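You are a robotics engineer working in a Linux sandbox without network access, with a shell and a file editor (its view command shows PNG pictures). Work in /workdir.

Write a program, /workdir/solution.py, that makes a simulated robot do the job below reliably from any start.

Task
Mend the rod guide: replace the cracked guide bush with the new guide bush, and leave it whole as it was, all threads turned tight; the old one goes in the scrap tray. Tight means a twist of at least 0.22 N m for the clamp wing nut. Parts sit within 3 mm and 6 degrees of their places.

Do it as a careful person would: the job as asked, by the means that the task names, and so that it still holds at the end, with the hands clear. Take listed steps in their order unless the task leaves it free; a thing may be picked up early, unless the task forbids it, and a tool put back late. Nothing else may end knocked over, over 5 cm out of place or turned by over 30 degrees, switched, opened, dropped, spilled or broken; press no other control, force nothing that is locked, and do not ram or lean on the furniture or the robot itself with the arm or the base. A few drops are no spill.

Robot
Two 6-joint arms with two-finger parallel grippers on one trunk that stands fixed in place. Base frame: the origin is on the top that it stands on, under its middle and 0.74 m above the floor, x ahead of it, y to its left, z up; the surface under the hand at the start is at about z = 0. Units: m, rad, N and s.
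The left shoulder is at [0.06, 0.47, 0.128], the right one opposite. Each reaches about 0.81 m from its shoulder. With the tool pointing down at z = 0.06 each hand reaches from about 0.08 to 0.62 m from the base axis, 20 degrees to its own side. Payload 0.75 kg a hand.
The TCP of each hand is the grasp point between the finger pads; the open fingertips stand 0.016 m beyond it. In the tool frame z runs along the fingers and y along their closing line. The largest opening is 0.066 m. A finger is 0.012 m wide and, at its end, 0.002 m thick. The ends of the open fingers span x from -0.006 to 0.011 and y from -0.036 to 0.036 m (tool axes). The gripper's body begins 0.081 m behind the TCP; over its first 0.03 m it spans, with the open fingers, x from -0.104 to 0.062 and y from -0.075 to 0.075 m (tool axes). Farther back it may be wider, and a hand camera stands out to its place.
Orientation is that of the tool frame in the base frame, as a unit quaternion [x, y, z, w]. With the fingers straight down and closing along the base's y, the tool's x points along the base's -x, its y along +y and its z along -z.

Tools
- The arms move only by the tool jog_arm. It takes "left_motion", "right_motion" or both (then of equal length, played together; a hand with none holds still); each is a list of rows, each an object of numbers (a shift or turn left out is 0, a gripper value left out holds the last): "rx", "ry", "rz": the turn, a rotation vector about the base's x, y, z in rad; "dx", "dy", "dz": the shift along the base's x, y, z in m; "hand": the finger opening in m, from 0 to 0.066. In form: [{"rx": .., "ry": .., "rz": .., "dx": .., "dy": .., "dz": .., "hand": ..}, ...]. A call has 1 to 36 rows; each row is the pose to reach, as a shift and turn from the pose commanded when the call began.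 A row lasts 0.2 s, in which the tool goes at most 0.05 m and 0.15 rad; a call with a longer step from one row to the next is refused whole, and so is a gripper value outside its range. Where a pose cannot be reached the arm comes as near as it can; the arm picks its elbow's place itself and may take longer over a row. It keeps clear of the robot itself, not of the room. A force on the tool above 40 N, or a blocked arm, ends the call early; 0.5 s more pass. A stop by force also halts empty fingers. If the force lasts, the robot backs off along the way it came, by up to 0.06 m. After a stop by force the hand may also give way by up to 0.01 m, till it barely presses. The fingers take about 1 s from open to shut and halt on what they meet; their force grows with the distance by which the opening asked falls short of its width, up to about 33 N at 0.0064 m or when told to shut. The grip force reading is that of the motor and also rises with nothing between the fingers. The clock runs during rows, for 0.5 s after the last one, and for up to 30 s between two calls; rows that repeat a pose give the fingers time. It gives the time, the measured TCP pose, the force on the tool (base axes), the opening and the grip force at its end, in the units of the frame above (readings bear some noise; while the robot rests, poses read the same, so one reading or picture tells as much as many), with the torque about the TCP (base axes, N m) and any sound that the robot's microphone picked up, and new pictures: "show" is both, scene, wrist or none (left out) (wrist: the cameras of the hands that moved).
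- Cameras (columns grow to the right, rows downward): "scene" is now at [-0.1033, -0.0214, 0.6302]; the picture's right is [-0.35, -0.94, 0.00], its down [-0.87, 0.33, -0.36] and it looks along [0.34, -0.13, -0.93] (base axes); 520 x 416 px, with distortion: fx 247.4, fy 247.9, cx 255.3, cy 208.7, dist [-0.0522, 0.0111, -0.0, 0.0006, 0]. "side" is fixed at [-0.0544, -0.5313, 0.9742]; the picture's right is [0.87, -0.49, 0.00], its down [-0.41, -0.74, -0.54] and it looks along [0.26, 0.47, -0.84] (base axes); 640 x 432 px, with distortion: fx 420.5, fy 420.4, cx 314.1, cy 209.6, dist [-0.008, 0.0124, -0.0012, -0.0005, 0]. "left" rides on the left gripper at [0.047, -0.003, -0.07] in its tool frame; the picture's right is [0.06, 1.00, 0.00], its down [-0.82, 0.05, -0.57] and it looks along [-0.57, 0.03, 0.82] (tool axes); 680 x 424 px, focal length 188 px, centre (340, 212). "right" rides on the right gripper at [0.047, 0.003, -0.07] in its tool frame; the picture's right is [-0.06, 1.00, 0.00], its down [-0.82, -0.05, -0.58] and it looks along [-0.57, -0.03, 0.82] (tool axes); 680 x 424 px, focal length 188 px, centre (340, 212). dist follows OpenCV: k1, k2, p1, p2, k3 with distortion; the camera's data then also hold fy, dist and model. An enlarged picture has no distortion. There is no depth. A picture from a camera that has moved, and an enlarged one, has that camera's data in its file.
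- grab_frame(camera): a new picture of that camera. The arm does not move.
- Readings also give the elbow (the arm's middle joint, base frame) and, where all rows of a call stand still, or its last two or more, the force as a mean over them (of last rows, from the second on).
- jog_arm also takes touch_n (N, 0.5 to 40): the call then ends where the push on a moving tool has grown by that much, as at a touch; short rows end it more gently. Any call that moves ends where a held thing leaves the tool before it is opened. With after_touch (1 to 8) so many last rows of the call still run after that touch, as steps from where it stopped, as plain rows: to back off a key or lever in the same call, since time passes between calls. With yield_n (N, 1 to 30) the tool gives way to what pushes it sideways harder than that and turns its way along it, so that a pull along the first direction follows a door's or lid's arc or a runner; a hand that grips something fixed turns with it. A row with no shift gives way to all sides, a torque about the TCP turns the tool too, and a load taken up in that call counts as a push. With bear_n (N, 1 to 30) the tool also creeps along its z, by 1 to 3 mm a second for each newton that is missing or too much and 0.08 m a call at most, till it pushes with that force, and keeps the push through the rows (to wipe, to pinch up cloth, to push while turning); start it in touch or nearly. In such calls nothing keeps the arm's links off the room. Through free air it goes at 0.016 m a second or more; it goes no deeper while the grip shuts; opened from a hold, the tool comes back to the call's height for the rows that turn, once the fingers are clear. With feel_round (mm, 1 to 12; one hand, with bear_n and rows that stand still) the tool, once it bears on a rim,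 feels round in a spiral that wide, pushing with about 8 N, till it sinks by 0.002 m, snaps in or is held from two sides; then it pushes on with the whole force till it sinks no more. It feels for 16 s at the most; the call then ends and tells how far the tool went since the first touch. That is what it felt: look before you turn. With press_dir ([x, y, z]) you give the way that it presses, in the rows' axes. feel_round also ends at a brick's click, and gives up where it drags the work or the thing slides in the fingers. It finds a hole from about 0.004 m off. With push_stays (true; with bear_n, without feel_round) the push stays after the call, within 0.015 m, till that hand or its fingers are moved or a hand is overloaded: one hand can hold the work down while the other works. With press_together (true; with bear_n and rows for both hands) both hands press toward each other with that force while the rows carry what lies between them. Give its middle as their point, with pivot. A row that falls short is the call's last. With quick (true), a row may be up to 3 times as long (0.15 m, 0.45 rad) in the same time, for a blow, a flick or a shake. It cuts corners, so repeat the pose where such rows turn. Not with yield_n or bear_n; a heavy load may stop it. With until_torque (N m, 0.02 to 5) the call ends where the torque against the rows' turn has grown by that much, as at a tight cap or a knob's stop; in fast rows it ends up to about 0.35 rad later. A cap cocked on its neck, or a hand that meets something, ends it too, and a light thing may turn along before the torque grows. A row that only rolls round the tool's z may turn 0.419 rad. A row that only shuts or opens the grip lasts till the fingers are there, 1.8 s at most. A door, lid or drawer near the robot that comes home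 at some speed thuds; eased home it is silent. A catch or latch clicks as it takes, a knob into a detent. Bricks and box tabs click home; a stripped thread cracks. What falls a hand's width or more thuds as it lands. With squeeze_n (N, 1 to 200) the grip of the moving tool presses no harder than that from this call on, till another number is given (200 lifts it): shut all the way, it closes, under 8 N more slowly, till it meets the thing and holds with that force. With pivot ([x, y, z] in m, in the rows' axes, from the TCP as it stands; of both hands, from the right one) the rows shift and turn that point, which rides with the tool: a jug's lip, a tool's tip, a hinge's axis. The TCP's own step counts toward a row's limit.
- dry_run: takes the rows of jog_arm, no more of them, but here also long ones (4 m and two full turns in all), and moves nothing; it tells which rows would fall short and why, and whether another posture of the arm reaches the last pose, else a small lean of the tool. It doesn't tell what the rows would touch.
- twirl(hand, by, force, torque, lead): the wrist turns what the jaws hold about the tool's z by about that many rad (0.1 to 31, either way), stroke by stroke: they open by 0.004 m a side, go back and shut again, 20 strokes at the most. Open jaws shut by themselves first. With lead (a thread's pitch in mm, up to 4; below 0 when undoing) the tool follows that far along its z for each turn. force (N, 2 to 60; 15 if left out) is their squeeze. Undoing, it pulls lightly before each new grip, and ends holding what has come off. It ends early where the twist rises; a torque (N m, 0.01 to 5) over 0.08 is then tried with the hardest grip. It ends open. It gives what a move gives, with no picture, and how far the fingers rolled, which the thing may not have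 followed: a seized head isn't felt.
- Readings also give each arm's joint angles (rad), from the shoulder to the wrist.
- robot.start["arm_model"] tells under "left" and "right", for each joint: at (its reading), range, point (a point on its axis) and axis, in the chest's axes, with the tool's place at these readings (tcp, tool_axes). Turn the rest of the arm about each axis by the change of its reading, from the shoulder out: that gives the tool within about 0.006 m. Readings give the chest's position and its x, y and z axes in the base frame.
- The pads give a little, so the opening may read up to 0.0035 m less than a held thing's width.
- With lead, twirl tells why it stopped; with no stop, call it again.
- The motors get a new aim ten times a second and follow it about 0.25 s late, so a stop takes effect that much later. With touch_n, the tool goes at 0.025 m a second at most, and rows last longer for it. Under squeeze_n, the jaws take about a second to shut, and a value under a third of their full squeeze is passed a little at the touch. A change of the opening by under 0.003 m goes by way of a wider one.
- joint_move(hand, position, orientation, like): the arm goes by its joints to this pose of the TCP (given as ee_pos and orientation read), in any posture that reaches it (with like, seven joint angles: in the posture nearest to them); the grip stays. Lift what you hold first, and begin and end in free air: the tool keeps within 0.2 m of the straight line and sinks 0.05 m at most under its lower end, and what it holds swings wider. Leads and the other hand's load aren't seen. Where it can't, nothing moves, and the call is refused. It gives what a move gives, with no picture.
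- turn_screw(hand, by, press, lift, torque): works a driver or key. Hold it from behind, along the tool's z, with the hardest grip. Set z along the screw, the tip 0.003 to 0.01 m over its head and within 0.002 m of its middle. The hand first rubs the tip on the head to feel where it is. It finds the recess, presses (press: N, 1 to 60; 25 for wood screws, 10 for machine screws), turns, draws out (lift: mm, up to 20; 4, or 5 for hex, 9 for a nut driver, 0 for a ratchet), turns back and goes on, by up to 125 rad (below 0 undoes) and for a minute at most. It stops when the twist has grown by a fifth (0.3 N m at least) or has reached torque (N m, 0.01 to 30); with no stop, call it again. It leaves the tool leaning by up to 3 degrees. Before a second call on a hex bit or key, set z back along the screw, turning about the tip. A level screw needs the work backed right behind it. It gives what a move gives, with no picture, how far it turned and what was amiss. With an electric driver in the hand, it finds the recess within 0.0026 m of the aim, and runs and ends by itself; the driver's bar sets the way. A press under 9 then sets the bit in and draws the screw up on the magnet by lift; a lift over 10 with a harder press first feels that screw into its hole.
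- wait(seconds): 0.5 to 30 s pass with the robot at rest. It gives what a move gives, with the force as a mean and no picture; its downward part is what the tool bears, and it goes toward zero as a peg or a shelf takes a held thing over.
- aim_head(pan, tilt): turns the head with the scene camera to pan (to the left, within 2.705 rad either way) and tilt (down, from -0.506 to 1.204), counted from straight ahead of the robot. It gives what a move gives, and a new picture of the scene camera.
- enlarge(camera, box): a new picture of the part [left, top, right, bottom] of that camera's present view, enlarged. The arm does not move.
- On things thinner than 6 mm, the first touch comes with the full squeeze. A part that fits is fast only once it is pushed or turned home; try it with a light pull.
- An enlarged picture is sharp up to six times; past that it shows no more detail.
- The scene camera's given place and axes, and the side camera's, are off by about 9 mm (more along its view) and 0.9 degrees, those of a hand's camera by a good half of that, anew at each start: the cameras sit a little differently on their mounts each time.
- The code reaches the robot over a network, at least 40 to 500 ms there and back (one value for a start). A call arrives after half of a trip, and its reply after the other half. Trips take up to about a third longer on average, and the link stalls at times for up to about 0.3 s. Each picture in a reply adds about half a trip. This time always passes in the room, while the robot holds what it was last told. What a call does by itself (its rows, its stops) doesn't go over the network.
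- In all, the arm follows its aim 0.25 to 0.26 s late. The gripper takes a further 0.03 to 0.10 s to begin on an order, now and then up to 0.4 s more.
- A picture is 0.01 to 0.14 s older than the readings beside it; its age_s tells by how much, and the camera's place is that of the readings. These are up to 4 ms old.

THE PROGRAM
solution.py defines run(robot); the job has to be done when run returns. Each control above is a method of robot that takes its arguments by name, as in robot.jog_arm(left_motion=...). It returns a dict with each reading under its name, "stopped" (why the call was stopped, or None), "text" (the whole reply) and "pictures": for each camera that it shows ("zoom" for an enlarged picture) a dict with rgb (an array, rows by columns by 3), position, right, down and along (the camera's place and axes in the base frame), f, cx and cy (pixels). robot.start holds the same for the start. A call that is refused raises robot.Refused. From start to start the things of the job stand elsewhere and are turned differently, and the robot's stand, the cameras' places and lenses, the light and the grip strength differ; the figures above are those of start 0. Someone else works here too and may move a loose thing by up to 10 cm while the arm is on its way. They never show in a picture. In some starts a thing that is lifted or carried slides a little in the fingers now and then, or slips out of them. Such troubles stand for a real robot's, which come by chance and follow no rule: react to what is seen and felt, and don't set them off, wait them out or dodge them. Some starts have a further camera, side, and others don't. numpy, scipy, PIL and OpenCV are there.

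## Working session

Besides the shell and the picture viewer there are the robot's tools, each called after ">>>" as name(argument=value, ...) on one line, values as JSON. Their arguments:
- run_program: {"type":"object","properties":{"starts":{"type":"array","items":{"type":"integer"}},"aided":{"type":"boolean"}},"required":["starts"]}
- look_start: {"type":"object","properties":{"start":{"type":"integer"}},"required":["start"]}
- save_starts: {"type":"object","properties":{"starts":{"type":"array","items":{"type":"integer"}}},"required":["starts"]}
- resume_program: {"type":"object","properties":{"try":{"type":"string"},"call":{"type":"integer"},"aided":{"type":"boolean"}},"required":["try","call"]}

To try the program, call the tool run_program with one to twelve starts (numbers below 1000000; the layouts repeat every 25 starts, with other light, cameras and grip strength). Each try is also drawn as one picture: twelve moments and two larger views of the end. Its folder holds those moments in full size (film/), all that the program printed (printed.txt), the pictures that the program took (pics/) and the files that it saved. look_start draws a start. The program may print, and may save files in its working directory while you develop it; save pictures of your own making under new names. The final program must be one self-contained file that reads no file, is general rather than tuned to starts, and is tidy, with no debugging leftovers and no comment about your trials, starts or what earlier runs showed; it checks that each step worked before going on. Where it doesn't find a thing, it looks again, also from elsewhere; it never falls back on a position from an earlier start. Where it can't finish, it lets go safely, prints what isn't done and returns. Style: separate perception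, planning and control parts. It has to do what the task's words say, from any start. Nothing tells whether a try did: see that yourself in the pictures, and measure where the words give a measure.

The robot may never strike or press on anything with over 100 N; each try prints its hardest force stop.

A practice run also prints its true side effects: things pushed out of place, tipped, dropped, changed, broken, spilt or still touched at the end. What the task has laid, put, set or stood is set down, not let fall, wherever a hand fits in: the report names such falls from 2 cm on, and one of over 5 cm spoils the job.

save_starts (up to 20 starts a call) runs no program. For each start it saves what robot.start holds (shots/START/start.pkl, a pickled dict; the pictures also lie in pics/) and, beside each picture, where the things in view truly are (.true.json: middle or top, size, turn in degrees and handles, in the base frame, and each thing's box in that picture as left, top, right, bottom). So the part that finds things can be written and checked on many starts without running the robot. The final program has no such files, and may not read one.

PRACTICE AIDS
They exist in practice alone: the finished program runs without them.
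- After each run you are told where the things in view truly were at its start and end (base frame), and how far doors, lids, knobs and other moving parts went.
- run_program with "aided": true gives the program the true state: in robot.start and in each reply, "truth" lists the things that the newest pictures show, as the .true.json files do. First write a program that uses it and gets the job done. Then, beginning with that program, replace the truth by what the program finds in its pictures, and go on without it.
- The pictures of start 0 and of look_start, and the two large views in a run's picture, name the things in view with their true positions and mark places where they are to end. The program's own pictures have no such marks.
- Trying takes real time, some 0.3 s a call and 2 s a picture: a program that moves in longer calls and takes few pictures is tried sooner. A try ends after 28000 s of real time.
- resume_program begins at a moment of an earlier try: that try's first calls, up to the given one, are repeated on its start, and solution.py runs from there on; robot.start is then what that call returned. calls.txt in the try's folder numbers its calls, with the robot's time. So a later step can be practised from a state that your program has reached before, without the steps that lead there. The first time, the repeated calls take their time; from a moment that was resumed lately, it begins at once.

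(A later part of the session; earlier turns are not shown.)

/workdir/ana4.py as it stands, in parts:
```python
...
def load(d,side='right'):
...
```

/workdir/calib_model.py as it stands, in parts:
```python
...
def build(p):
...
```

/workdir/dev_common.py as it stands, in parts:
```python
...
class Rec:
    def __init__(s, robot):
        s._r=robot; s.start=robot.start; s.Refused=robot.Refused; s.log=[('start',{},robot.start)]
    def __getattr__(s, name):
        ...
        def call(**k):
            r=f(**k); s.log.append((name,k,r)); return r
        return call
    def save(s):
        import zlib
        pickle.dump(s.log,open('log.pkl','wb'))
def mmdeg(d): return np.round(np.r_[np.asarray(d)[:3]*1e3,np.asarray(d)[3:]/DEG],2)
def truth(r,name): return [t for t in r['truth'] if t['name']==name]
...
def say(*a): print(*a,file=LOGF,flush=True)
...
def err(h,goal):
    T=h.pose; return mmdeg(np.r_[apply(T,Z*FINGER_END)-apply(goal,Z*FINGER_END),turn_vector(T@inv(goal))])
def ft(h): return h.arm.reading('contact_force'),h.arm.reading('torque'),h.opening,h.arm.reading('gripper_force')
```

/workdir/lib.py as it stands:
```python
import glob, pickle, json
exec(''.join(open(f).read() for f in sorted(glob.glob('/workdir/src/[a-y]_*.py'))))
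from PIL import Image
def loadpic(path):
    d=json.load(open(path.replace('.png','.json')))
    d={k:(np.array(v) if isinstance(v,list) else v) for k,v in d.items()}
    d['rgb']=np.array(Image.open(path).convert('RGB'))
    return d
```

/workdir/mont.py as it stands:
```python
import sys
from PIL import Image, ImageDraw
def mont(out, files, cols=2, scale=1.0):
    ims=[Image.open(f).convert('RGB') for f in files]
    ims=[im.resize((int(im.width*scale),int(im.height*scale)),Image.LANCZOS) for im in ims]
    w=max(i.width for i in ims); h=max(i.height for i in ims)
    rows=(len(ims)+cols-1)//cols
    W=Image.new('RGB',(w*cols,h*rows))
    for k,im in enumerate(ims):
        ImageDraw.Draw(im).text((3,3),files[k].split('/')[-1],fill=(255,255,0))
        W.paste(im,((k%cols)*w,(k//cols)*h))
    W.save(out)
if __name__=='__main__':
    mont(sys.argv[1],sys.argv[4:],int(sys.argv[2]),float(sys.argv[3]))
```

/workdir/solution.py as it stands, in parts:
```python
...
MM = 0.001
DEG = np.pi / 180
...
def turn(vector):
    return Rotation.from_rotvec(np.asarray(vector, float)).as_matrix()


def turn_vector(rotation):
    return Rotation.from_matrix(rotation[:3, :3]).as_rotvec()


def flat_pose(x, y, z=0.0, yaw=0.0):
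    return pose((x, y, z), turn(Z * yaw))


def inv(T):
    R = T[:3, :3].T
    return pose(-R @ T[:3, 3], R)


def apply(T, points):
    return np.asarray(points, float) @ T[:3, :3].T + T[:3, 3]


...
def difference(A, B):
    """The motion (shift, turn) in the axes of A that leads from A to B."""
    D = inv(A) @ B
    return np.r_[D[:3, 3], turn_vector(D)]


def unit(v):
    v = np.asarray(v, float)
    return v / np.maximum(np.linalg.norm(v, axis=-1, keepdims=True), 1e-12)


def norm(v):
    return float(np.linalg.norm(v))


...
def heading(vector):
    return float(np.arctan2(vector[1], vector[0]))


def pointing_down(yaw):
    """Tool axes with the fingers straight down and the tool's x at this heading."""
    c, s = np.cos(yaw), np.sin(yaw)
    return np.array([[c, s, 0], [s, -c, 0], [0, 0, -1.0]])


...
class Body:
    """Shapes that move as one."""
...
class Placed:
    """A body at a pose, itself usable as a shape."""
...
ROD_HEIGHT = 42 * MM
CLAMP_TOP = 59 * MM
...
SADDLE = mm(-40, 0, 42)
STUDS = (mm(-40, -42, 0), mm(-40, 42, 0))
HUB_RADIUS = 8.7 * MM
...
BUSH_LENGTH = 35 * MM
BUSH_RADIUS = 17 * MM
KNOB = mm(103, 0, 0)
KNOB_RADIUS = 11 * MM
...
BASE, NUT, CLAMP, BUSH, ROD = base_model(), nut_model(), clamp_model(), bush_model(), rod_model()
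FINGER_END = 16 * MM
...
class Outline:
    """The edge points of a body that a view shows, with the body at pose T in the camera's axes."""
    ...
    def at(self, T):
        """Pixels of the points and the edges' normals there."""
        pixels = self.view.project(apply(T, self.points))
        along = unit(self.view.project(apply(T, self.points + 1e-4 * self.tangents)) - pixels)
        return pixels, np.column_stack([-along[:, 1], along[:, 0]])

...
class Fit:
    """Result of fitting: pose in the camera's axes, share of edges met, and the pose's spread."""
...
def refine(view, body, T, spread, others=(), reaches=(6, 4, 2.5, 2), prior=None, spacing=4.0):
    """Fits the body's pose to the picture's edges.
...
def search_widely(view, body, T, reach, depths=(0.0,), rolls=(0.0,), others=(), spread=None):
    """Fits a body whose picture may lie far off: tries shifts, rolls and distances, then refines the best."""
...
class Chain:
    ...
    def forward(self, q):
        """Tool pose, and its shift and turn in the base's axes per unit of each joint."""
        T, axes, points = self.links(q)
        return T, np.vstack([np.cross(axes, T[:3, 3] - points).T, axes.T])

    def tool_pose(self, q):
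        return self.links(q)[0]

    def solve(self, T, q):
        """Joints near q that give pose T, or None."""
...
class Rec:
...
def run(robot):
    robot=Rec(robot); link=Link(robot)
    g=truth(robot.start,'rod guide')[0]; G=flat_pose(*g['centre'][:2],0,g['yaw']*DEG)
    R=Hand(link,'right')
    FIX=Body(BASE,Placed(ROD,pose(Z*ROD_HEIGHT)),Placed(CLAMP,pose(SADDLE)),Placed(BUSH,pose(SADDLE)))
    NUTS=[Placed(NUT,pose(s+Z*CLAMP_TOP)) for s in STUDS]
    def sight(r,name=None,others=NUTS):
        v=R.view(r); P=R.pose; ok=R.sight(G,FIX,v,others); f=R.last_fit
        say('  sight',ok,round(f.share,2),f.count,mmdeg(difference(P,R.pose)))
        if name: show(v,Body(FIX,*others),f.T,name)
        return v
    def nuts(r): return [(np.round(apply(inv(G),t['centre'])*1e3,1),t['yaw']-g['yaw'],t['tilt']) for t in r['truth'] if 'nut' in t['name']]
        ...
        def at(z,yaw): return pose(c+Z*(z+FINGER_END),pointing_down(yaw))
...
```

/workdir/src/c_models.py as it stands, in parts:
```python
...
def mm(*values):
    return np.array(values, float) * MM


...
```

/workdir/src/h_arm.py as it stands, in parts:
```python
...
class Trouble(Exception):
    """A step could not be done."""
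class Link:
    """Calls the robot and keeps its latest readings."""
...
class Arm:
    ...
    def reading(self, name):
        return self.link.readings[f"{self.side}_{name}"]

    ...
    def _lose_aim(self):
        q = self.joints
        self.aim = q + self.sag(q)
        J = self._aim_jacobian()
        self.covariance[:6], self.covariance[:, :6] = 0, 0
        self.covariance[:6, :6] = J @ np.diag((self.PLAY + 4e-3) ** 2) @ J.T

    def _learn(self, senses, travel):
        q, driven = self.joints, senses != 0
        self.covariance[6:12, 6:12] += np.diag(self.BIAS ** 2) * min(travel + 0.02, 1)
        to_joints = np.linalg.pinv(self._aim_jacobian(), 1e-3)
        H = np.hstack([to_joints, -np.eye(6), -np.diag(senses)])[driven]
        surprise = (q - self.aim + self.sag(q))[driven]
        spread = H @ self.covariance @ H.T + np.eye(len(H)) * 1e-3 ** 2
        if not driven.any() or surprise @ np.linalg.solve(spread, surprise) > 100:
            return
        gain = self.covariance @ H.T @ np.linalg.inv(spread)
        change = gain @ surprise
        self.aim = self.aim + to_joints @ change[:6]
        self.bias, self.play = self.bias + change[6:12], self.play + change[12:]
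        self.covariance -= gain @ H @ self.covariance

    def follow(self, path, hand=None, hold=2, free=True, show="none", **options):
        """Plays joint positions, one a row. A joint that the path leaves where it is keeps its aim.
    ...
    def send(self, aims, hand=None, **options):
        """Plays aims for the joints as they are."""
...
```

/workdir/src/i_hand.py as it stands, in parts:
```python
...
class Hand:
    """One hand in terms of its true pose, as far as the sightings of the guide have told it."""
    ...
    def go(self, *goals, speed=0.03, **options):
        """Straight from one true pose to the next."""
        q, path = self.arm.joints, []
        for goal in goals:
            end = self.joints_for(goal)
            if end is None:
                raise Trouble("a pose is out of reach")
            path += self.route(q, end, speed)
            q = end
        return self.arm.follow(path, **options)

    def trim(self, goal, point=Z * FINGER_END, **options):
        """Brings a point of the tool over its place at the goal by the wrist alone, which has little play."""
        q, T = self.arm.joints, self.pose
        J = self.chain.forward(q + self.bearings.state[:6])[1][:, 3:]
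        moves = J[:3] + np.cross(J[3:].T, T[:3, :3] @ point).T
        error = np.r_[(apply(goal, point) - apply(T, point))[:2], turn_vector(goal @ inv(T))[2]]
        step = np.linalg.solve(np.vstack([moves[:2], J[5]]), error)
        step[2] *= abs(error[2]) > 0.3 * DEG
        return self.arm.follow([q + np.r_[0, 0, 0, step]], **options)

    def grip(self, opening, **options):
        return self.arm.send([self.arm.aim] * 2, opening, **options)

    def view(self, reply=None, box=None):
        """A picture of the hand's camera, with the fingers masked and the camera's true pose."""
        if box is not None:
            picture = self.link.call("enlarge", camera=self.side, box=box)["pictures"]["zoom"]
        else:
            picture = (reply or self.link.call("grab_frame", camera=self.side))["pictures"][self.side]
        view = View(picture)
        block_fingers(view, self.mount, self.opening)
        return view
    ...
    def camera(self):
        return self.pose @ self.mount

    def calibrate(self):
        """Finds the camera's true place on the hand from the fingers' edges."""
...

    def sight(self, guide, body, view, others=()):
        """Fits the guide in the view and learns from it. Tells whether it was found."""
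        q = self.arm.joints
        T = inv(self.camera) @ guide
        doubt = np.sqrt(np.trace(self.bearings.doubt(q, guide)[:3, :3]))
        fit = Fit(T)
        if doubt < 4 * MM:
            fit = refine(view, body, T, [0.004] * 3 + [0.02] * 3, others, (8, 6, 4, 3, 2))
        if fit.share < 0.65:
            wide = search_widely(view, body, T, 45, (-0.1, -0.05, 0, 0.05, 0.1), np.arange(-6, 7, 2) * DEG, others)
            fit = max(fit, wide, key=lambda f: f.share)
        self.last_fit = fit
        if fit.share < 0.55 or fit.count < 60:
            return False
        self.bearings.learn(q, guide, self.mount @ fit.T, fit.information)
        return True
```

```bash
cd /workdir
cat > tmp/t2.py <<'E'
import sys; sys.path.insert(0,'/workdir')
from lib import *
np.set_printoptions(linewidth=200,suppress=True,precision=1)
L=pickle.load(open('runs/008_start3/log.pkl','rb')); prev=None
for i,(n,k,r) in enumerate(L):
    if 'right_ee_pos' not in r: continue
    q=np.array(r['right_joint angles'])[[0,1,3,4,5,6]]; p=np.array(r['right_ee_pos'])
    if prev is not None and abs(q[5]-prev[0][5])>1 and i>10: print(i,(q-prev[0])[:5]*1e3,(p-prev[1])*1e3,round(r['right_width']*1e3), round(r['time_s']-prev[2],1))
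    prev=q,p,r['time_s']
E
python3 tmp/t2.py | awk 'NR<7||NR>18'; ls runs/008_start3/pics | tail -6; python3 mont.py tmp/a.png 2 1 runs/008_start3/pics/$(ls runs/008_start3/pics | grep zoom.png | tail -1) runs/008_start3/pics/$(ls runs/008_start3/pics | grep right.png | tail -1) runs/008_start3/pics/$(ls runs/008_start3/pics | grep right.png | tail -3|head -1) runs/008_start3/pics/$(ls runs/008_start3/pics | grep right.png | head -8|tail -1)
```

```text
13 [-3.  2. -4.  7.  2.] [0.2 0.1 0.4] 17 1.6
17 [  3.  -2.  -2. -14.   7.] [ 0.7 -1.5  0.8] 56 2.4
21 [-1. -1.  0. -3. -2.] [ 1.  -0.7  0.5] 17 2.5
25 [ 1.  0. -9.  0.  1.] [0.8 1.4 2.1] 56 2.4
29 [-2. -1. -2. -5.  2.] [ 1.4 -0.9  0.6] 17 2.4
33 [ 0.  0. -7.  3.  5.] [-0.4  0.9  2. ] 56 2.4
85 [-5. -1.  2. -4.  0.] [ 2.4 -1.7  0.3] 17 2.4
89 [ 0.  0.  4. -2. -3.] [-0.3  0.4 -0.9] 56 2.3
93 [-4.  0. -2. -1.  3.] [ 1.8 -1.1  0.5] 16 2.4
97 [ 0.  0.  0.  0. -4.] [0.  0.8 0.6] 56 2.4
101 [-4.  0.  0. -3.  0.] [ 1.7 -1.5  0.5] 17 2.4
105 [2. 0. 0. 3. 3.] [-0.4 -0.4  0. ] 56 2.4
109 [-6.  0.  0. -9.  4.] [ 4.  -2.7  0.2] 17 2.4
113 [0. 0. 0. 3. 7.] [-1.3 -0.4  0.4] 55 2.3
117 [-5.  0.  2. -7.  0.] [ 2.9 -2.   0. ] 17 2.4
146_right.json
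146_right.png
147_right.json
147_right.png
148_zoom.json
148_zoom.png
```

View /workdir/tmp/a.png

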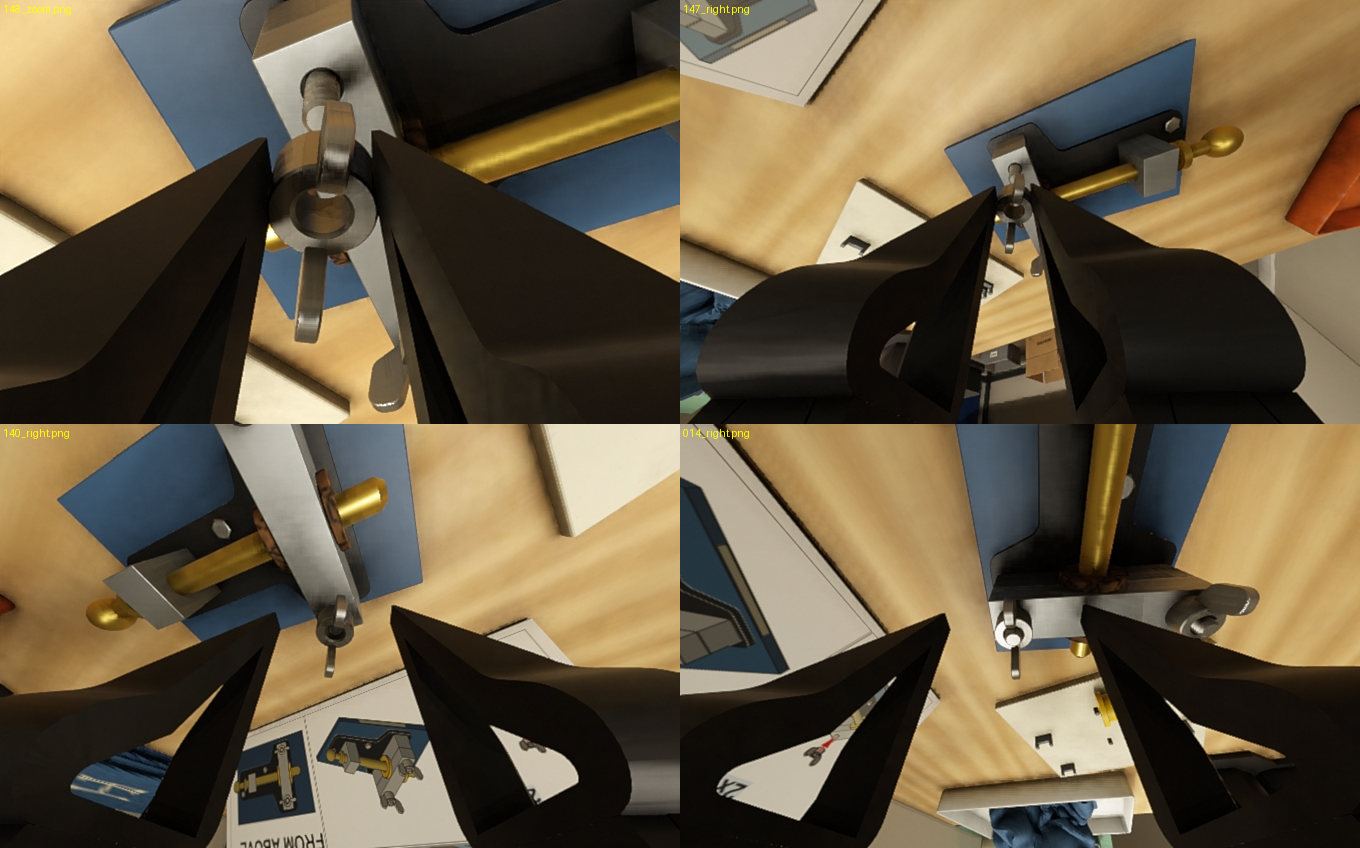

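```bash
cd /workdir && cat > src/g_estimate.py <<'E'


class Bearings:
    """Where the tool truly is, given the joints' readings: a Kalman filter fed by sightings of the guide.

    Its state: an offset for each joint, a shift of the arm's foot, a small rest (shift, turn) that holds
    only near the posture of the latest sighting, and the guide's slide on the table since that sighting.
    """

    REST = np.r_[[0.5 * MM] * 3, [0.15 * DEG] * 3]
    CREEP = np.r_[0.4 * MM, 0.4 * MM, 0.2 * DEG]
    SHOVE = np.r_[0.02, 0.02, 10 * DEG]

    def __init__(self, chain):
        self.chain = chain
        self.state = np.zeros(18)
        spread = np.r_[3 * DEG, [1.8 * DEG] * 5, 0.012, 0.012, 0.004, self.REST, np.zeros(3)]
        self.covariance = np.diag(spread ** 2)
        self.seen_at = None

    def _fading(self, q):
        return 0.0 if self.seen_at is None else float(np.exp(-2 * norm((q - self.seen_at)[:5])))

    def true_pose(self, q):
        rest = self.state[9:15] * self._fading(q)
        T = self.chain.tool_pose(q + self.state[:6])
        return pose(T[:3, 3] + self.state[6:9] + rest[:3], turn(rest[3:]) @ T[:3, :3])

    def joints_for(self, T, near):
        """The readings at which the tool is truly at T, or None."""
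        q = np.array(near, float)
        for _ in range(2):
            rest = self.state[9:15] * self._fading(q)
            goal = pose(T[:3, 3] - self.state[6:9] - rest[:3], turn(-rest[3:]) @ T[:3, :3])
            q = self.chain.solve(goal, q + self.state[:6])
            if q is None:
                return None
            q = q - self.state[:6]
        return q

    def _slope(self, q, guide):
        """The guide's seeming motion, in its own axes, per unit of state."""
        motion = np.hstack([self.chain.forward(q + self.state[:6])[1], np.eye(6)[:, :3], np.eye(6)])
        shift = motion[:3] + np.cross(motion[3:].T, guide[:3, 3] - self.true_pose(q)[:3, 3]).T
        back = -guide[:3, :3].T
        return np.hstack([np.vstack([back @ shift, back @ motion[3:]]), np.eye(6)[:, [0, 1, 5]]])

    def learn(self, q, guide, seen, information):
        """Takes in the guide's pose as seen from the tool. Returns the guide's pose on the table."""
        noise = np.linalg.inv(information / 6 + np.diag(1 / np.r_[[0.01] * 3, [0.05] * 3] ** 2))
        noise += np.diag(np.r_[[0.1 * MM] * 3, [0.05 * DEG] * 3] ** 2)
        fading = self._fading(q)
        scale = np.r_[np.ones(9), [fading] * 6, np.ones(3)]
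        covariance = self.covariance * np.outer(scale, scale)
        covariance += np.diag(np.r_[np.zeros(9), self.REST ** 2 * max(1 - fading ** 2, 0.2), self.CREEP ** 2])
        prior = self.state = self.state * scale
        self.seen_at = q
        for attempt in range(3):
            H = self._slope(q, guide)
            moved = guide @ flat_pose(*self.state[15:17], 0, self.state[17])
            surprise = difference(inv(self.true_pose(q)) @ moved, seen) + H @ (self.state - prior)
            if attempt == 0 and surprise @ np.linalg.solve(H @ covariance @ H.T + noise, surprise) > 20:
                covariance[15:, 15:] += np.diag(self.SHOVE ** 2)
            gain = covariance @ H.T @ np.linalg.inv(H @ covariance @ H.T + noise)
            self.state = prior + gain @ surprise
        self.covariance = covariance - gain @ H @ covariance
        slide, self.state[15:] = self.state[15:].copy(), 0
        return guide @ flat_pose(*slide[:2], 0, slide[2])
E
python3 - <<'E'
p='/workdir/src/i_hand.py'; s=open(p).read()
s=s[:s.index("    def sight(")].rstrip()+"\n"
s=s.replace('''    def grip(self, opening, **options):
        return self.arm.send([self.arm.aim] * 2, opening, **options)
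''','''    def grip(self, opening, **options):
        return self.arm.send([self.arm.aim] * 2, opening, **options)

    def roll(self, angle, before=None, step=0.4, **options):
        """Rolls the wrist to this reading, after setting the fingers to the opening before."""
        aim = self.arm.aim
        by = angle - aim[5]
        count = max(int(np.ceil(abs(by) / step)), 1)
        shares = np.r_[[0] * 2 * (before is not None), np.arange(1, count + 1) / count, 1]
        return self.arm.send([aim + np.r_[np.zeros(5), by * t] for t in shares], before, **options)
''')
s=s.replace('''        return self.arm.follow(path, **options)

    def trim''','''        reply = self.arm.follow(path, **options)
        note("go", self.side, err(self, goals[-1]), reply["stopped"])
        return reply

    def trim''')
s=s.replace('''        return self.arm.follow([q + np.r_[0, 0, 0, step]], **options)''','''        reply = self.arm.follow([q + np.r_[0, 0, 0, step]], hold=1, **options)
        note("trim", mmdeg(np.r_[apply(self.pose, point) - apply(goal, point), turn_vector(self.pose @ inv(goal))]))
        return reply''')
open(p,'w').write(s)
p='/workdir/src/h_arm.py'; s=open(p).read()
s=s.replace('''        q, driven = self.joints, senses != 0
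''','''        q = self.joints
        driven = (senses != 0) | (self.PLAY < 2e-3)
''').replace("spread = H @ self.covariance @ H.T + np.eye(len(H)) * 1e-3 ** 2","spread = H @ self.covariance @ H.T + np.diag((1e-3 + self.PLAY * (senses == 0))[driven] ** 2)").replace("if not driven.any() or surprise","if surprise")
s=s.replace("        self.covariance -= gain @ H @ self.covariance\n","        self.covariance -= gain @ H @ self.covariance\n        note('   arm', senses.astype(int), np.round(surprise * 1e3, 1), np.round(self.bias * 1e3, 1), np.round(self.play * 1e3, 1))\n")
open(p,'w').write(s)
E
cat > src/j_bench.py <<'E'


class Table:
    pose = np.eye(4)


class Part:
    """A thing whose pose T is kept in the frame of what holds it: the table, the guide or a hand."""

    def __init__(self, name, body, holder, T):
        self.name, self.body, self.holder, self.T = name, body, holder, T
        self.as_built = False

    @property
    def pose(self):
        return self.holder.pose @ self.T

    def put(self, holder, world_pose=None):
        world_pose = self.pose if world_pose is None else world_pose
        self.holder, self.T, self.as_built = holder, inv(holder.pose) @ world_pose, False


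class Bench:
    """What is known of the things, and measuring them with a hand's camera."""

    def __init__(self, guide_pose):
        self.guide = Part("rod guide", BASE, Table, guide_pose)
        self.rod = Part("rod", ROD, self.guide, pose(Z * ROD_HEIGHT))
        self.clamp = Part("clamp", CLAMP, self.guide, pose(SADDLE))
        self.old_bush = Part("cracked bush", BUSH, self.guide, pose(SADDLE))
        self.nuts = [Part("wing nut", NUT, self.guide, pose(stud + Z * CLAMP_TOP)) for stud in STUDS]
        self.parts = [self.guide, self.rod, self.clamp, self.old_bush, *self.nuts]
        for part in (self.guide, self.rod, self.clamp, self.old_bush):
            part.as_built = True

    def shapes(self, origin, parts):
        back = inv(origin)
        return [Placed(part.body, back @ part.pose) for part in parts]

    def sight(self, hand, view):
        """Fits the guide in the view, and so corrects both its pose and the hand's. Tells if it was found."""
        G = self.guide.pose
        body = Body(*self.shapes(G, [p for p in self.parts if p.as_built]))
        others = self.shapes(G, [p for p in self.parts if not p.as_built])
        T = inv(hand.camera) @ G
        fit = Fit(T)
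        if hand.bearings.seen_at is not None:
            fit = refine(view, body, T, [0.004] * 3 + [0.02] * 3, others, (8, 6, 4, 3, 2))
        if fit.share < 0.65:
            wide = search_widely(view, body, T, 45, (-0.1, -0.05, 0, 0.05, 0.1), np.arange(-6, 7, 2) * DEG, others)
            fit = max(fit, wide, key=lambda f: f.share)
        note("sight", round(fit.share, 2), fit.count, mmdeg(difference(inv(T @ inv(G)), inv(fit.T @ inv(G)))), pic=(view, body, fit.T, others))
        if fit.share < 0.55 or fit.count < 60:
            return False
        self.guide.T = hand.bearings.learn(hand.arm.joints, G, hand.mount @ fit.T, fit.information)
        return True

    def measure(self, hand, view, part, spread, reaches=(8, 6, 4, 3, 2)):
        """Fits a part near its known pose, and keeps the result if it is good."""
        others = self.shapes(part.pose, [p for p in self.parts if p is not part])
        T = inv(hand.camera) @ part.pose
        reaches = [r * (view.f / 188) ** 0.5 for r in reaches]
        fit = refine(view, part.body, T, spread, others, reaches, spacing=3)
        note("measure", part.name, round(fit.share, 2), fit.count, mmdeg(difference(T, fit.T)), pic=(view, part.body, fit.T, others))
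        if fit.share < 0.45:
            return False
        part.put(part.holder, hand.camera @ fit.T)
        return True
E
cat > src/k_job.py <<'E'


def spread_of(shift, height, tilt, yaw):
    return np.r_[shift * MM, shift * MM, height * MM, tilt * DEG, tilt * DEG, yaw * DEG]


def from_above(tip, yaw):
    """The tool's pose with the fingers straight down and their ends at this point."""
    return pose(np.asarray(tip) + Z * FINGER_END, pointing_down(yaw))


def raised(T, height):
    return pose(Z * height) @ T


CLOSE_UP = [227, 140, 453, 281]
PITCH = 1.25 * MM
CARRY_HEIGHT = 0.10


class Job:
    def __init__(self, link):
        self.link = link
        self.left, self.right = Hand(link, "left"), Hand(link, "right")
        self.bench = None

    def crowding(self, T):
        """How badly the hand's bulky side stands: near the camera pole, or far out among the things ahead."""
        bulk = apply(T, mm(-104, 0, -100))
        return 8 * max(0.13 - norm(bulk[:2]), 0) + 3 * max(bulk[0] - 0.3, 0)

    def easiest(self, hand, *options):
        """Of several lists of tool poses, the one within reach that suits the wrist best."""
        best = None
        for poses in options:
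            joints = [hand.joints_for(T) for T in poses]
            if all(q is not None for q in joints):
                cost = sum(self.crowding(T) + 0.02 * q[5] ** 2 for T, q in zip(poses, joints))
                if best is None or cost < best[0]:
                    best = cost, poses
        if best is None:
            raise Trouble("a place is out of reach")
        return best[1]

    def look(self, hand, reply=None):
        view = hand.view(reply)
        self.bench.sight(hand, view)
        return view

    def travel(self, hand, goal, clear=CARRY_HEIGHT, **options):
        """Up, across and down to a pose, with the fingers' ends at least this high on the way across."""
        here = hand.pose
        level = clear + FINGER_END
        stops = [raised(here, level - here[2, 3])] if here[2, 3] < level - 3 * MM else []
        if goal[2, 3] < level - 3 * MM:
            stops.append(raised(goal, level - goal[2, 3]))
        return hand.go(*stops, goal, **options)

    def close_in(self, hand, goal, point=Z * FINGER_END):
        """goal() gives the tool's pose from what is known. Goes there, looks, and corrects."""
        self.look(hand, hand.go(goal(), speed=0.012, show="wrist"))
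        hand.trim(goal(), point)

    def seize(self, hand, part, width):
        hand.grip(0.0)
        note("seize", part.name, ft(hand))
        if abs(hand.opening - width + 1 * MM) > 2.5 * MM:
            raise Trouble(f"the {part.name} was not gripped")
        part.put(hand)

    def check_hold(self, hand, part):
        view = hand.view(box=CLOSE_UP)
        self.bench.measure(hand, view, part, spread_of(2, 2, 5, 5))
        note("held", part.name, mmdeg(difference(pose(rotation=pointing_down(0)), part.T)))

    def release(self, hand, part, holder, opening):
        hand.grip(opening)
        part.put(holder)

    def set_down(self, hand, part, place, holder, opening, clear):
        """place() gives the part's pose at rest."""
        def tool(height):
            return raised(place(), height) @ inv(part.T)
        self.look(hand, self.travel(hand, tool(0.012), clear, show="wrist"))
        self.check_hold(hand, part)
        hand.go(tool(-1.5 * MM), speed=0.006, free=False)
        self.release(hand, part, holder, opening)
        part.put(holder, place())
        view = self.look(hand, hand.go(raised(hand.pose, 0.03), speed=0.015, show="wrist"))
        self.bench.measure(hand, hand.view(box=[170, 40, 510, 252]), part, spread_of(2, 1, 1, 5))

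    def pick_up(self, hand, part, grasps, width, opening, spread):
        """grasps(pose) lists the tool poses that can grip the part at that pose."""
        def tool():
            return self.easiest(hand, *[[T] for T in grasps(part.pose)])[0]
        view = self.look(hand, self.travel(hand, raised(tool(), 0.03), hand=opening, show="wrist"))
        self.bench.measure(hand, hand.view(box=[170, 40, 510, 252]), part, spread)
        view = self.look(hand, hand.go(tool(), speed=0.012, show="wrist"))
        self.bench.measure(hand, view, part, spread / 2, (4, 3, 2))
        hand.trim(tool())
        self.seize(hand, part, width)

    def stroke_range(self, hand, tip):
        """The half turn of the wrist's roll in which the hand is least crowded over this point."""
        q = hand.joints_for(from_above(tip, heading(hand.chain.shoulder - tip)))
        if q is None:
            raise Trouble("a wing nut is out of reach")
        rolls = np.arange(-2.7, 2.71, 0.1)
        costs = np.array([self.crowding(hand.bearings.true_pose(np.r_[q[:5], r])) + 0.002 * r * r for r in rolls])
        low = rolls[np.convolve(costs, np.ones(32), "valid").argmin()]
        return low, low + np.pi

    def over_stud(self, hand, stud, height, roll):
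        """The tool's pose on a stud's axis, with the fingers' ends at this height and the wrist at this roll."""
        tip = apply(self.bench.guide.pose, stud + Z * height)
        T = from_above(tip, heading(hand.chain.shoulder - tip))
        return T @ pose(rotation=turn(Z * (roll - hand.joints_for(T)[5])))

    def wing_roll(self, hand, nut, stud, low):
        """The wrist's roll within half a turn above low at which the fingers pass beside the wings."""
        T = self.over_stud(hand, stud, CLAMP_TOP, 0.0)
        return low + (heading((inv(T) @ nut.pose)[:3, 0]) - low) % np.pi

    def reach_nut(self, hand, nut, stud, low):
        def tool():
            return self.over_stud(hand, stud, nut.T[2, 3] + 3.5 * MM, self.wing_roll(hand, nut, stud, low))
        view = self.look(hand, self.travel(hand, raised(tool(), 0.025), 0.09, hand=0.054, show="wrist"))
        self.bench.measure(hand, view, nut, spread_of(0.3, 1, 0.5, 10))
        self.close_in(hand, tool)

    def turn_nut(self, hand, nut, angle, **options):
        """Grips the nut's hub and rolls the wrist to this reading. Returns the reply."""
        before = hand.arm.joints[5]
        reply = hand.roll(angle, 0.0, **options)
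        turned = before - hand.arm.joints[5]
        nut.T = raised(nut.T, turned * PITCH / (2 * np.pi)) @ pose(rotation=turn(Z * turned))
        note("turn", round(turned, 2), ft(hand), reply["stopped"])
        if abs(hand.opening - 2 * HUB_RADIUS) > 3 * MM:
            raise Trouble("the wing nut was not gripped")
        return reply

    def regrip_nut(self, hand, nut, stud, low, look):
        roll = self.wing_roll(hand, nut, stud, low)
        reply = hand.roll(roll, 0.054, show="wrist" if look else "none")
        if look:
            view = self.look(hand, reply)
            self.bench.measure(hand, view, nut, spread_of(0.3, 1, 0.5, 5), (4, 3, 2))
            note("nut at", mmdeg(difference(pose(stud), nut.T)))
            nut.T = flat_pose(*stud[:2], nut.T[2, 3], heading(nut.T[:3, 0]))
            goal = self.over_stud(hand, stud, nut.T[2, 3] + 3.5 * MM, self.wing_roll(hand, nut, stud, low))
            if abs(goal[2, 3] - hand.pose[2, 3]) > 1.2 * MM or norm((goal - hand.pose)[:2, 3]) > 2.5 * MM:
                hand.go(goal)
            hand.trim(goal)

    def take_nut_off(self, index):
        hand, nut, stud = self.right, self.bench.nuts[index], STUDS[index]
        low, high = self.stroke_range(hand, nut.pose[:3, 3])
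        note("range", low, high)
        self.reach_nut(hand, nut, stud, low + 0.2)
        turned = 0.0
        for stroke in range(24):
            turned += hand.arm.joints[5] - low
            self.turn_nut(hand, nut, low)
            if turned > 12.6 * np.pi:
                rest = hand.pose
                hand.go(raised(rest, 4.5 * MM), free=False)
                if hand.pose[2, 3] - rest[2, 3] > 2 * MM:
                    break
                hand.go(rest, free=False)
            self.regrip_nut(hand, nut, stud, low + 0.2, stroke % 3 == 0)
        else:
            raise Trouble("a wing nut does not come off")
        nut.T = raised(nut.T, hand.pose[2, 3] - rest[2, 3])
        nut.put(hand)
        hand.go(raised(hand.pose, 0.02), speed=0.008, free=False)
        self.check_hold(hand, nut)
        spot = mm(40, 0, 12) + Y * np.sign(stud[1]) * 0.047
        places = [flat_pose(*spot, s * np.pi / 2) for s in (-1, 1)]
        tool = self.easiest(hand, *[[self.bench.guide.pose @ P @ inv(nut.T)] for P in places])[0]
        place = inv(self.bench.guide.pose) @ tool @ nut.T
        self.set_down(hand, nut, lambda: self.bench.guide.pose @ place, self.bench.guide, 0.03, 0.09)

    def clamp_grasps(self, P):
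        return [P @ from_above(mm(0, s * 24, 5), s * np.pi / 2) for s in (-1, 1)]

    def take_clamp_off(self, spot):
        hand, clamp = self.right, self.bench.clamp
        self.pick_up(hand, clamp, self.clamp_grasps, 0.024, 0.04, spread_of(0.7, 0.3, 0.3, 0.7))
        hand.go(raised(hand.pose, 0.045), speed=0.008, free=False)
        self.check_hold(hand, clamp)
        self.set_down(hand, clamp, lambda: spot, Table, 0.04, 0.095)

    def knob_grasps(self, P):
        return [from_above(apply(P, KNOB) - Z * 6 * MM, heading(s * P[:3, 0])) @ pose(-X * 3 * MM) for s in (-1, 1)]

    def slide_rod(self, to):
        hand, rod, guide = self.right, self.bench.rod, self.bench.guide
        self.pick_up(hand, rod, self.knob_grasps, 2 * KNOB_RADIUS, 0.04, np.r_[mm(3, 0.5, 0.5), 1e-4, 0.02, 0.02])
        goal = guide.pose @ pose((to, 0, ROD_HEIGHT)) @ inv(rod.T)
        start = hand.pose
        for share in (0.25, 0.5, 0.75, 1):
            T = goal.copy()
            T[:3, 3] += (1 - share) * guide.pose[:3, 0] * (guide.pose[:3, 0] @ (start - goal)[:3, 3])
            self.look(hand, hand.go(T, speed=0.008, free=False, show="wrist"))
            note("rod", ft(hand), mmdeg(difference(guide.pose, rod.pose)))
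        self.release(hand, rod, guide, 0.04)
        view = self.look(hand, hand.go(raised(hand.pose, 0.04), show="wrist"))
        self.bench.measure(hand, view, rod, np.r_[mm(3, 1, 1), 1e-4, 0.03, 0.03])
        note("rod at", mmdeg(difference(np.eye(4), rod.T)))

    def bush_grasps(self, P):
        grasps = []
        for s in (-1, 1):
            y = s * P[:3, 0]
            z = unit(y * y[2] - Z)
            R = np.column_stack([np.cross(y, z), y, z])
            grasps.append(pose(P[:3, 3], R) @ pose(mm(-3.5, 0, 0) - Z * (FINGER_END + 8 * MM)))
        return grasps

    def upright(self, hand, part):
        """A bush is round: choose its roll so that its z points back along the fingers."""
        x = part.T[:3, 0]
        z = unit(x * x[2] - Z)
        part.T[:3, :3] = np.column_stack([x, np.cross(z, x), z])

    def scrap_old_bush(self, tray):
        hand, bush = self.right, self.bench.old_bush
        self.pick_up(hand, bush, self.bush_grasps, BUSH_LENGTH, 0.048, np.r_[mm(0.7, 0.5, 0.5), 1e-4, 0.01, 0.01])
        hand.go(raised(hand.pose, 0.03), speed=0.008, free=False)
        self.check_hold(hand, bush)
        places = [tray @ flat_pose(0, 0, BUSH_RADIUS, k * np.pi / 2) for k in range(4)]
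        place = self.easiest(hand, *[[P @ inv(bush.T)] for P in places])[0] @ bush.T
        self.set_down(hand, bush, lambda: place, Table, 0.048, 0.11)

    def fit_bush(self, hand, bush):
        guide = self.bench.guide
        self.pick_up(hand, bush, self.bush_grasps, BUSH_LENGTH, 0.056, np.r_[mm(5, 5, 5), 1e-4, 0.1, 0.1])
        hand.go(raised(hand.pose, 0.03), speed=0.012)
        self.check_hold(hand, bush)
        self.upright(hand, bush)
        places = [flat_pose(*SADDLE, k * np.pi) for k in range(2)]
        place = inv(guide.pose) @ self.easiest(hand, *[[guide.pose @ P @ inv(bush.T)] for P in places])[0] @ bush.T
        self.insert(hand, bush, place, 0.045, 0.019, 0.048, 0.125)

    def insert(self, hand, part, place, hover, mouth, opening, clear):
        """Lowers the held part to its place on the guide; it begins to enter at the height mouth above it."""
        guide = self.bench.guide

        def tool(height):
            return raised(guide.pose @ place, height) @ inv(part.T)
        self.look(hand, self.travel(hand, tool(hover), clear, show="wrist"))
        self.check_hold(hand, part)
        self.close_in(hand, lambda: tool(mouth), part.T[:3, 3])
        hand.go(tool(-2 * MM), speed=0.004, free=False)
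        note("inserted", mmdeg(difference(guide.pose @ place, part.pose)), ft(hand))
        if opening:
            self.release(hand, part, guide, opening)
            part.T = place
            self.look(hand, hand.go(raised(hand.pose, 0.03), speed=0.012, show="wrist"))
            self.bench.measure(hand, hand.view(box=[170, 40, 510, 252]), part, spread_of(1, 1, 1, 1))

    def put_clamp_on(self):
        hand, clamp, guide = self.right, self.bench.clamp, self.bench.guide
        self.pick_up(hand, clamp, self.clamp_grasps, 0.024, 0.044, spread_of(3, 1, 1, 3))
        hand.go(raised(hand.pose, 0.03), speed=0.012)
        self.check_hold(hand, clamp)
        places = [flat_pose(*SADDLE, k * np.pi) for k in range(2)]
        place = inv(guide.pose) @ self.easiest(hand, *[[guide.pose @ P @ inv(clamp.T)] for P in places])[0] @ clamp.T
        self.insert(hand, clamp, place, 0.052, 0.038, 0.04, 0.10)

    def nut_grasps(self, P):
        return [from_above(P[:3, 3] + Z * 3.5 * MM, heading(s * P[:3, 0])) for s in (-1, 1)]

    def put_nut_on(self, index):
        hand, nut, stud, guide = self.right, self.bench.nuts[index], STUDS[index], self.bench.guide
        self.pick_up(hand, nut, self.nut_grasps, 2 * HUB_RADIUS, 0.032, spread_of(2, 0.5, 0.5, 5))
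        hand.go(raised(hand.pose, 0.03), speed=0.012)
        self.check_hold(hand, nut)
        low, high = self.stroke_range(hand, apply(guide.pose, stud + Z * CLAMP_TOP))
        yaw = heading((inv(guide.pose) @ self.over_stud(hand, stud, CLAMP_TOP, low) @ nut.T)[:3, 0])
        place = flat_pose(*stud[:2], CLAMP_TOP + 7.5 * MM, yaw)
        self.insert(hand, nut, place, 0.025, 0.013, None, 0.10)
        nut.put(guide, guide.pose @ place)
        for stroke in range(20):
            slow = stroke >= 10
            reply = self.turn_nut(hand, nut, high, **({"step": 0.11, "until_torque": 0.2} if slow else {}))
            if reply["stopped"]:
                break
            self.regrip_nut(hand, nut, stud, low - 0.2, stroke % 3 == 0)
        note("text", reply["text"])
        for k in range(8):
            reply = hand.roll(hand.arm.aim[5] + 0.04)
            note("tighten", round(hand.arm.joints[5], 3), round(hand.arm.aim[5], 3), ft(hand))
            if abs(hand.arm.reading("torque")[2]) > 0.5:
                break
        hand.grip(0.04)
        self.look(hand, hand.go(raised(hand.pose, 0.03), show="wrist"))
E
cat >> dev_common.py <<'E'
PICS=True; COUNT=[0]
def note(*a,pic=None):
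    n=len(REC[0].log)-1+BASECALL[0]
    say(n,*[str(x).replace('array','') if not isinstance(x,np.ndarray) else '['+' '.join(f'{v:g}' for v in np.round(x,2))+']' for x in a])
    if pic and PICS:
        v,b,T,o=pic; COUNT[0]+=1
        im=v.rgb.copy(); ol=Outline(v,b,T,o,3.0)
        if len(ol.points):
            for x,y in np.round(ol.at(T)[0]).astype(int): im[max(y,0):y+1,max(x,0):x+1]=(0,255,0)
        cv2.imwrite(f'f{n:03d}_{COUNT[0]}.jpg',im[...,::-1],[1,92])
REC=[None]; BASECALL=[0]
def freeze(job):
    import copy
    names={id(Table):'table',id(job.bench.guide):'guide',id(job.left):'left',id(job.right):'right'}
    d={'parts':[(p.name,names[id(p.holder)],p.T,p.as_built) for p in job.bench.parts]}
    for h in (job.left,job.right):
        d[h.side]=({k:v for k,v in vars(h.arm).items() if k not in('link','chain')},{k:v for k,v in vars(h.bearings).items() if k!='chain'},h.mount)
    d['job']={k:v for k,v in vars(job).items() if k not in('link','left','right','bench')}
    d['call']=len(REC[0].log)-1+BASECALL[0]; d['start']={k:v for k,v in START[0].items() if k!='pictures'}
    return copy.deepcopy(d)
def thaw(d,job):
    job.bench=b=Bench(np.eye(4)); H={'table':Table,'guide':b.guide,'left':job.left,'right':job.right}
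    for i,(n,h,T,ab) in enumerate(d['parts']):
        if i>=len(b.parts): b.new_bush=Part(n,BUSH,Table,T); b.parts.append(b.new_bush)
        p=b.parts[i]; p.holder,p.T,p.as_built=H[h],T,ab
    for h in (job.left,job.right):
        a,be,h.mount=d[h.side]; vars(h.arm).update(a); vars(h.bearings).update(be)
    vars(job).update(d['job']); BASECALL[0]=d['call']
START=[None]
E
python3 - <<'E'
p='/workdir/dev_common.py'; s=open(p).read()
s=s.replace("s.log=[('start',{},robot.start)]","s.log=[('start',{},robot.start)]; REC[0]=s")
s=s.replace("r=f(**k); s.log.append((name,k,r)); return r","r=f(**k); s.log.append((name,k,{**r,'pictures':{c:{a:(b if a!='rgb' else None) for a,b in p.items()} for c,p in r.get('pictures',{}).items()}})); return r")
open(p,'w').write(s)
E
cat > build.py <<'E'
"""build.py            -> final solution.py;  build.py dev.py [runs/NNN_startK/cp_name.pkl] -> dev build (optionally resumed)"""
import glob,sys,re,os,base64,pickle
text=''.join(open(f).read() for f in sorted(glob.glob('/workdir/src/[a-z]_*.py')))
if len(sys.argv)>1:
    blob=open(sys.argv[2],'rb').read() if len(sys.argv)>2 else None
    if blob: print('resume at call',pickle.loads(blob)['call'])
    text+=f'\nimport base64\nBLOB={base64.b64encode(blob) if blob else None!r}\n'+open('/workdir/dev_common.py').read()+open(sys.argv[1]).read()
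else: text=re.sub(r'(?m)^ *note\(.*\n','',text)
open('/workdir/solution.py','w').write(text.rstrip()+'\n')
compile(text,'solution.py','exec')
E
sed -i 's/^from PIL import Image/from PIL import Image\ndef note(*a,**k): pass\ndef mmdeg(d): return np.round(np.r_[np.asarray(d)[:3]*1e3,np.asarray(d)[3:]\/DEG],2)/' lib.py
cat > dev1.py <<'E'
def run(robot):
    robot=Rec(robot); d=pickle.loads(base64.b64decode(BLOB)) if BLOB else None
    now=robot.start
    if d: robot.start={**d['start'],**{k:v for k,v in now.items() if k not in('truth','arm_model')}}
    START[0]=S=d['start'] if d else now
    link=Link(robot); job=Job(link); R,L=job.right,job.left
    g=truth(S,'rod guide')[0]; G=flat_pose(*g['centre'][:2],0,g['yaw']*DEG)
    t=[t for t in truth(S,'scrap tray') if 'top' in t][0]; tray=flat_pose(*t['top'],t['yaw']*DEG)
    nb=truth(S,'new guide bush')[0]
    def begin():
        job.bench=b=Bench(G); b.new_bush=Part('new bush',BUSH,Table,flat_pose(*nb['centre'],nb['yaw']*DEG)); b.parts.append(b.new_bush)
        L.go(pose((0.2,0.33,0.22),pointing_down(heading((-.14,.14))))); note('cal',L.calibrate())
        R.go(pose((0.2,-0.25,0.2),pointing_down(heading((-.14,-.22))))); note('cal',R.calibrate())
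        job.look(R,R.go(pose(apply(G,(-0.02,0,0.15)),pointing_down(g['yaw']*DEG)),show='wrist'))
    def newbush():
        job.travel(R,pose((0.2,-0.28,0.18),pointing_down(heading((-.14,-.22)))))
        job.look(L,L.go(pose(apply(G,(-0.04,0,0.17)),pointing_down(g['yaw']*DEG+np.pi)),show='wrist'))
        job.fit_bush(L,job.bench.new_bush)
        job.travel(L,pose((0.2,0.33,0.22),pointing_down(heading((-.14,.14)))))
    steps=[('begin',begin),('nut0',lambda:job.take_nut_off(0)),('nut1',lambda:job.take_nut_off(1)),('clamp',lambda:job.take_clamp_off(flat_pose(0.27,-0.3,0,0))),
      ('rod',lambda:job.slide_rod(0.082)),('old',lambda:job.scrap_old_bush(tray)),('new',newbush),('rodin',lambda:job.slide_rod(0.0)),('clampon',job.put_clamp_on),
      ('on0',lambda:job.put_nut_on(0)),('on1',lambda:job.put_nut_on(1)),('end',lambda:job.travel(R,pose((0.2,-0.28,0.18),pointing_down(heading((-.14,-.22))))))]
    first=0
    if d: thaw(d,job); first=d['next']
    try:
        for i,(name,f) in list(enumerate(steps))[first:]:
            note('=====',name,link.readings['time_s']); f()
            note('truth',[(t['name'][:9],*np.round(apply(inv(job.bench.guide.pose),t['centre'])*1e3).tolist(),round(t['yaw']-heading(job.bench.guide.pose[:3,0])/DEG),t['tilt']) for t in link.readings.get('truth',[]) if 'tilt' in t and any(w in t['name'] for w in('bush','rod','nut')) and 'leaf' not in t['name']])
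            pickle.dump({**freeze(job),'next':i+1},open(f'cp_{name}.pkl','wb'))
    finally:
        robot.save()
E
python3 build.py dev1.py
```

```text
(no output)
```

>>> run_program(starts=[3], aided=true)

```text
start 3: the program crashed; ended at 22 s after 11 calls; force stops 0; side effects: none; picture: runs/009_start3/film.png
truly, at the start (base frame, m): rod guide middle [0.235, -0.029, 0.038], turned -104.0 degrees; new guide bush middle [0.224, 0.143, 0.027], turned 4.0 degrees; shift rod middle [0.231, -0.045, 0.042], turned -104.0 degrees; bush clamp middle [0.244, 0.01, 0.051], turned -104.0 degrees; clamp wing nut middle [0.204, 0.02, 0.071], turned -104.0 degrees; clamp wing nut middle [0.285, 0.0, 0.071], turned -104.0 degrees; cracked guide bush middle [0.244, 0.01, 0.042], turned -104.0 degrees; scrap tray top [0.06, -0.289, 0.004], turned -108.0 degrees; folded work t-shirt middle [0.387, -0.594, 0.029], turned -89.0 degrees; folded work t-shirt middle [0.404, -0.589, 0.009], turned -91.0 degrees; rod guide leaflet middle [0.502, -0.104, 0.133], turned -93.0 degrees; first cream parts board middle [0.226, 0.238, 0.013], turned -81.0 degrees; scrap tray middle [0.06, -0.289, 0.015], turned -108.0 degrees
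truly, at the end (base frame, m): rod guide middle [0.235, -0.029, 0.038], turned -104.0 degrees; new guide bush middle [0.224, 0.143, 0.027], turned 4.0 degrees; shift rod middle [0.231, -0.045, 0.042], turned -104.0 degrees; bush clamp middle [0.244, 0.01, 0.051], turned -104.0 degrees; clamp wing nut middle [0.204, 0.02, 0.071], turned -104.0 degrees; clamp wing nut middle [0.285, 0.0, 0.071], turned -104.0 degrees; cracked guide bush middle [0.244, 0.01, 0.042], turned -104.0 degrees; scrap tray top [0.06, -0.289, 0.004], turned -108.0 degrees; first cream parts board middle [0.226, 0.238, 0.013], turned -81.0 degrees; rod guide leaflet middle [0.502, -0.104, 0.133], turned -93.0 degrees; blue work t-shirt middle [0.404, 0.557, 0.048], its own corners (two of the hem, then the upper outer ends) [[0.42, 0.581, 0.071], [0.314, 0.531, 0.005], [0.39, 0.574, 0.005], [0.468, 0.439, 0.005]], the middle of its top edge [0.419, 0.511, 0.01], 13% lying open; wash basket middle [0.398, 0.55, 0.02], turned -90.0 degrees; scrap tray middle [0.06, -0.289, 0.015], turned -108.0 degrees
Traceback (most recent call last):
  File "solution.py", line 1383, in run
    note('=====',name,link.readings['time_s']); f()
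                                                ~^^
  File "solution.py", line 1376, in <lambda>
    steps=[('begin',begin),('nut0',lambda:job.take_nut_off(0)),('nut1',lambda:job.take_nut_off(1)),('clamp',lambda:job.take_clamp_off(flat_pose(0.27,-0.3,0,0))),
                                          ~~~~~~~~~~~~~~~~^^^
  File "solution.py", line 1159, in take_nut_off
    self.reach_nut(hand, nut, stud, low + 0.2)
    ~~~~~~~~~~~~~~^^^^^^^^^^^^^^^^^^^^^^^^^^^^
  File "solution.py", line 1127, in reach_nut
    view = self.look(hand, self.travel(hand, raised(tool(), 0.025), 0.09, hand=0.054, show="wrist"))
                           ~~~~~~~~~~~^^^^^^^^^^^^^^^^^^^^^^^^^^^^^^^^^^^^^^^^^^^^^^^^^^^^^^^^^^^^^
TypeError: Job.travel() got multiple values for argument 'hand'
```

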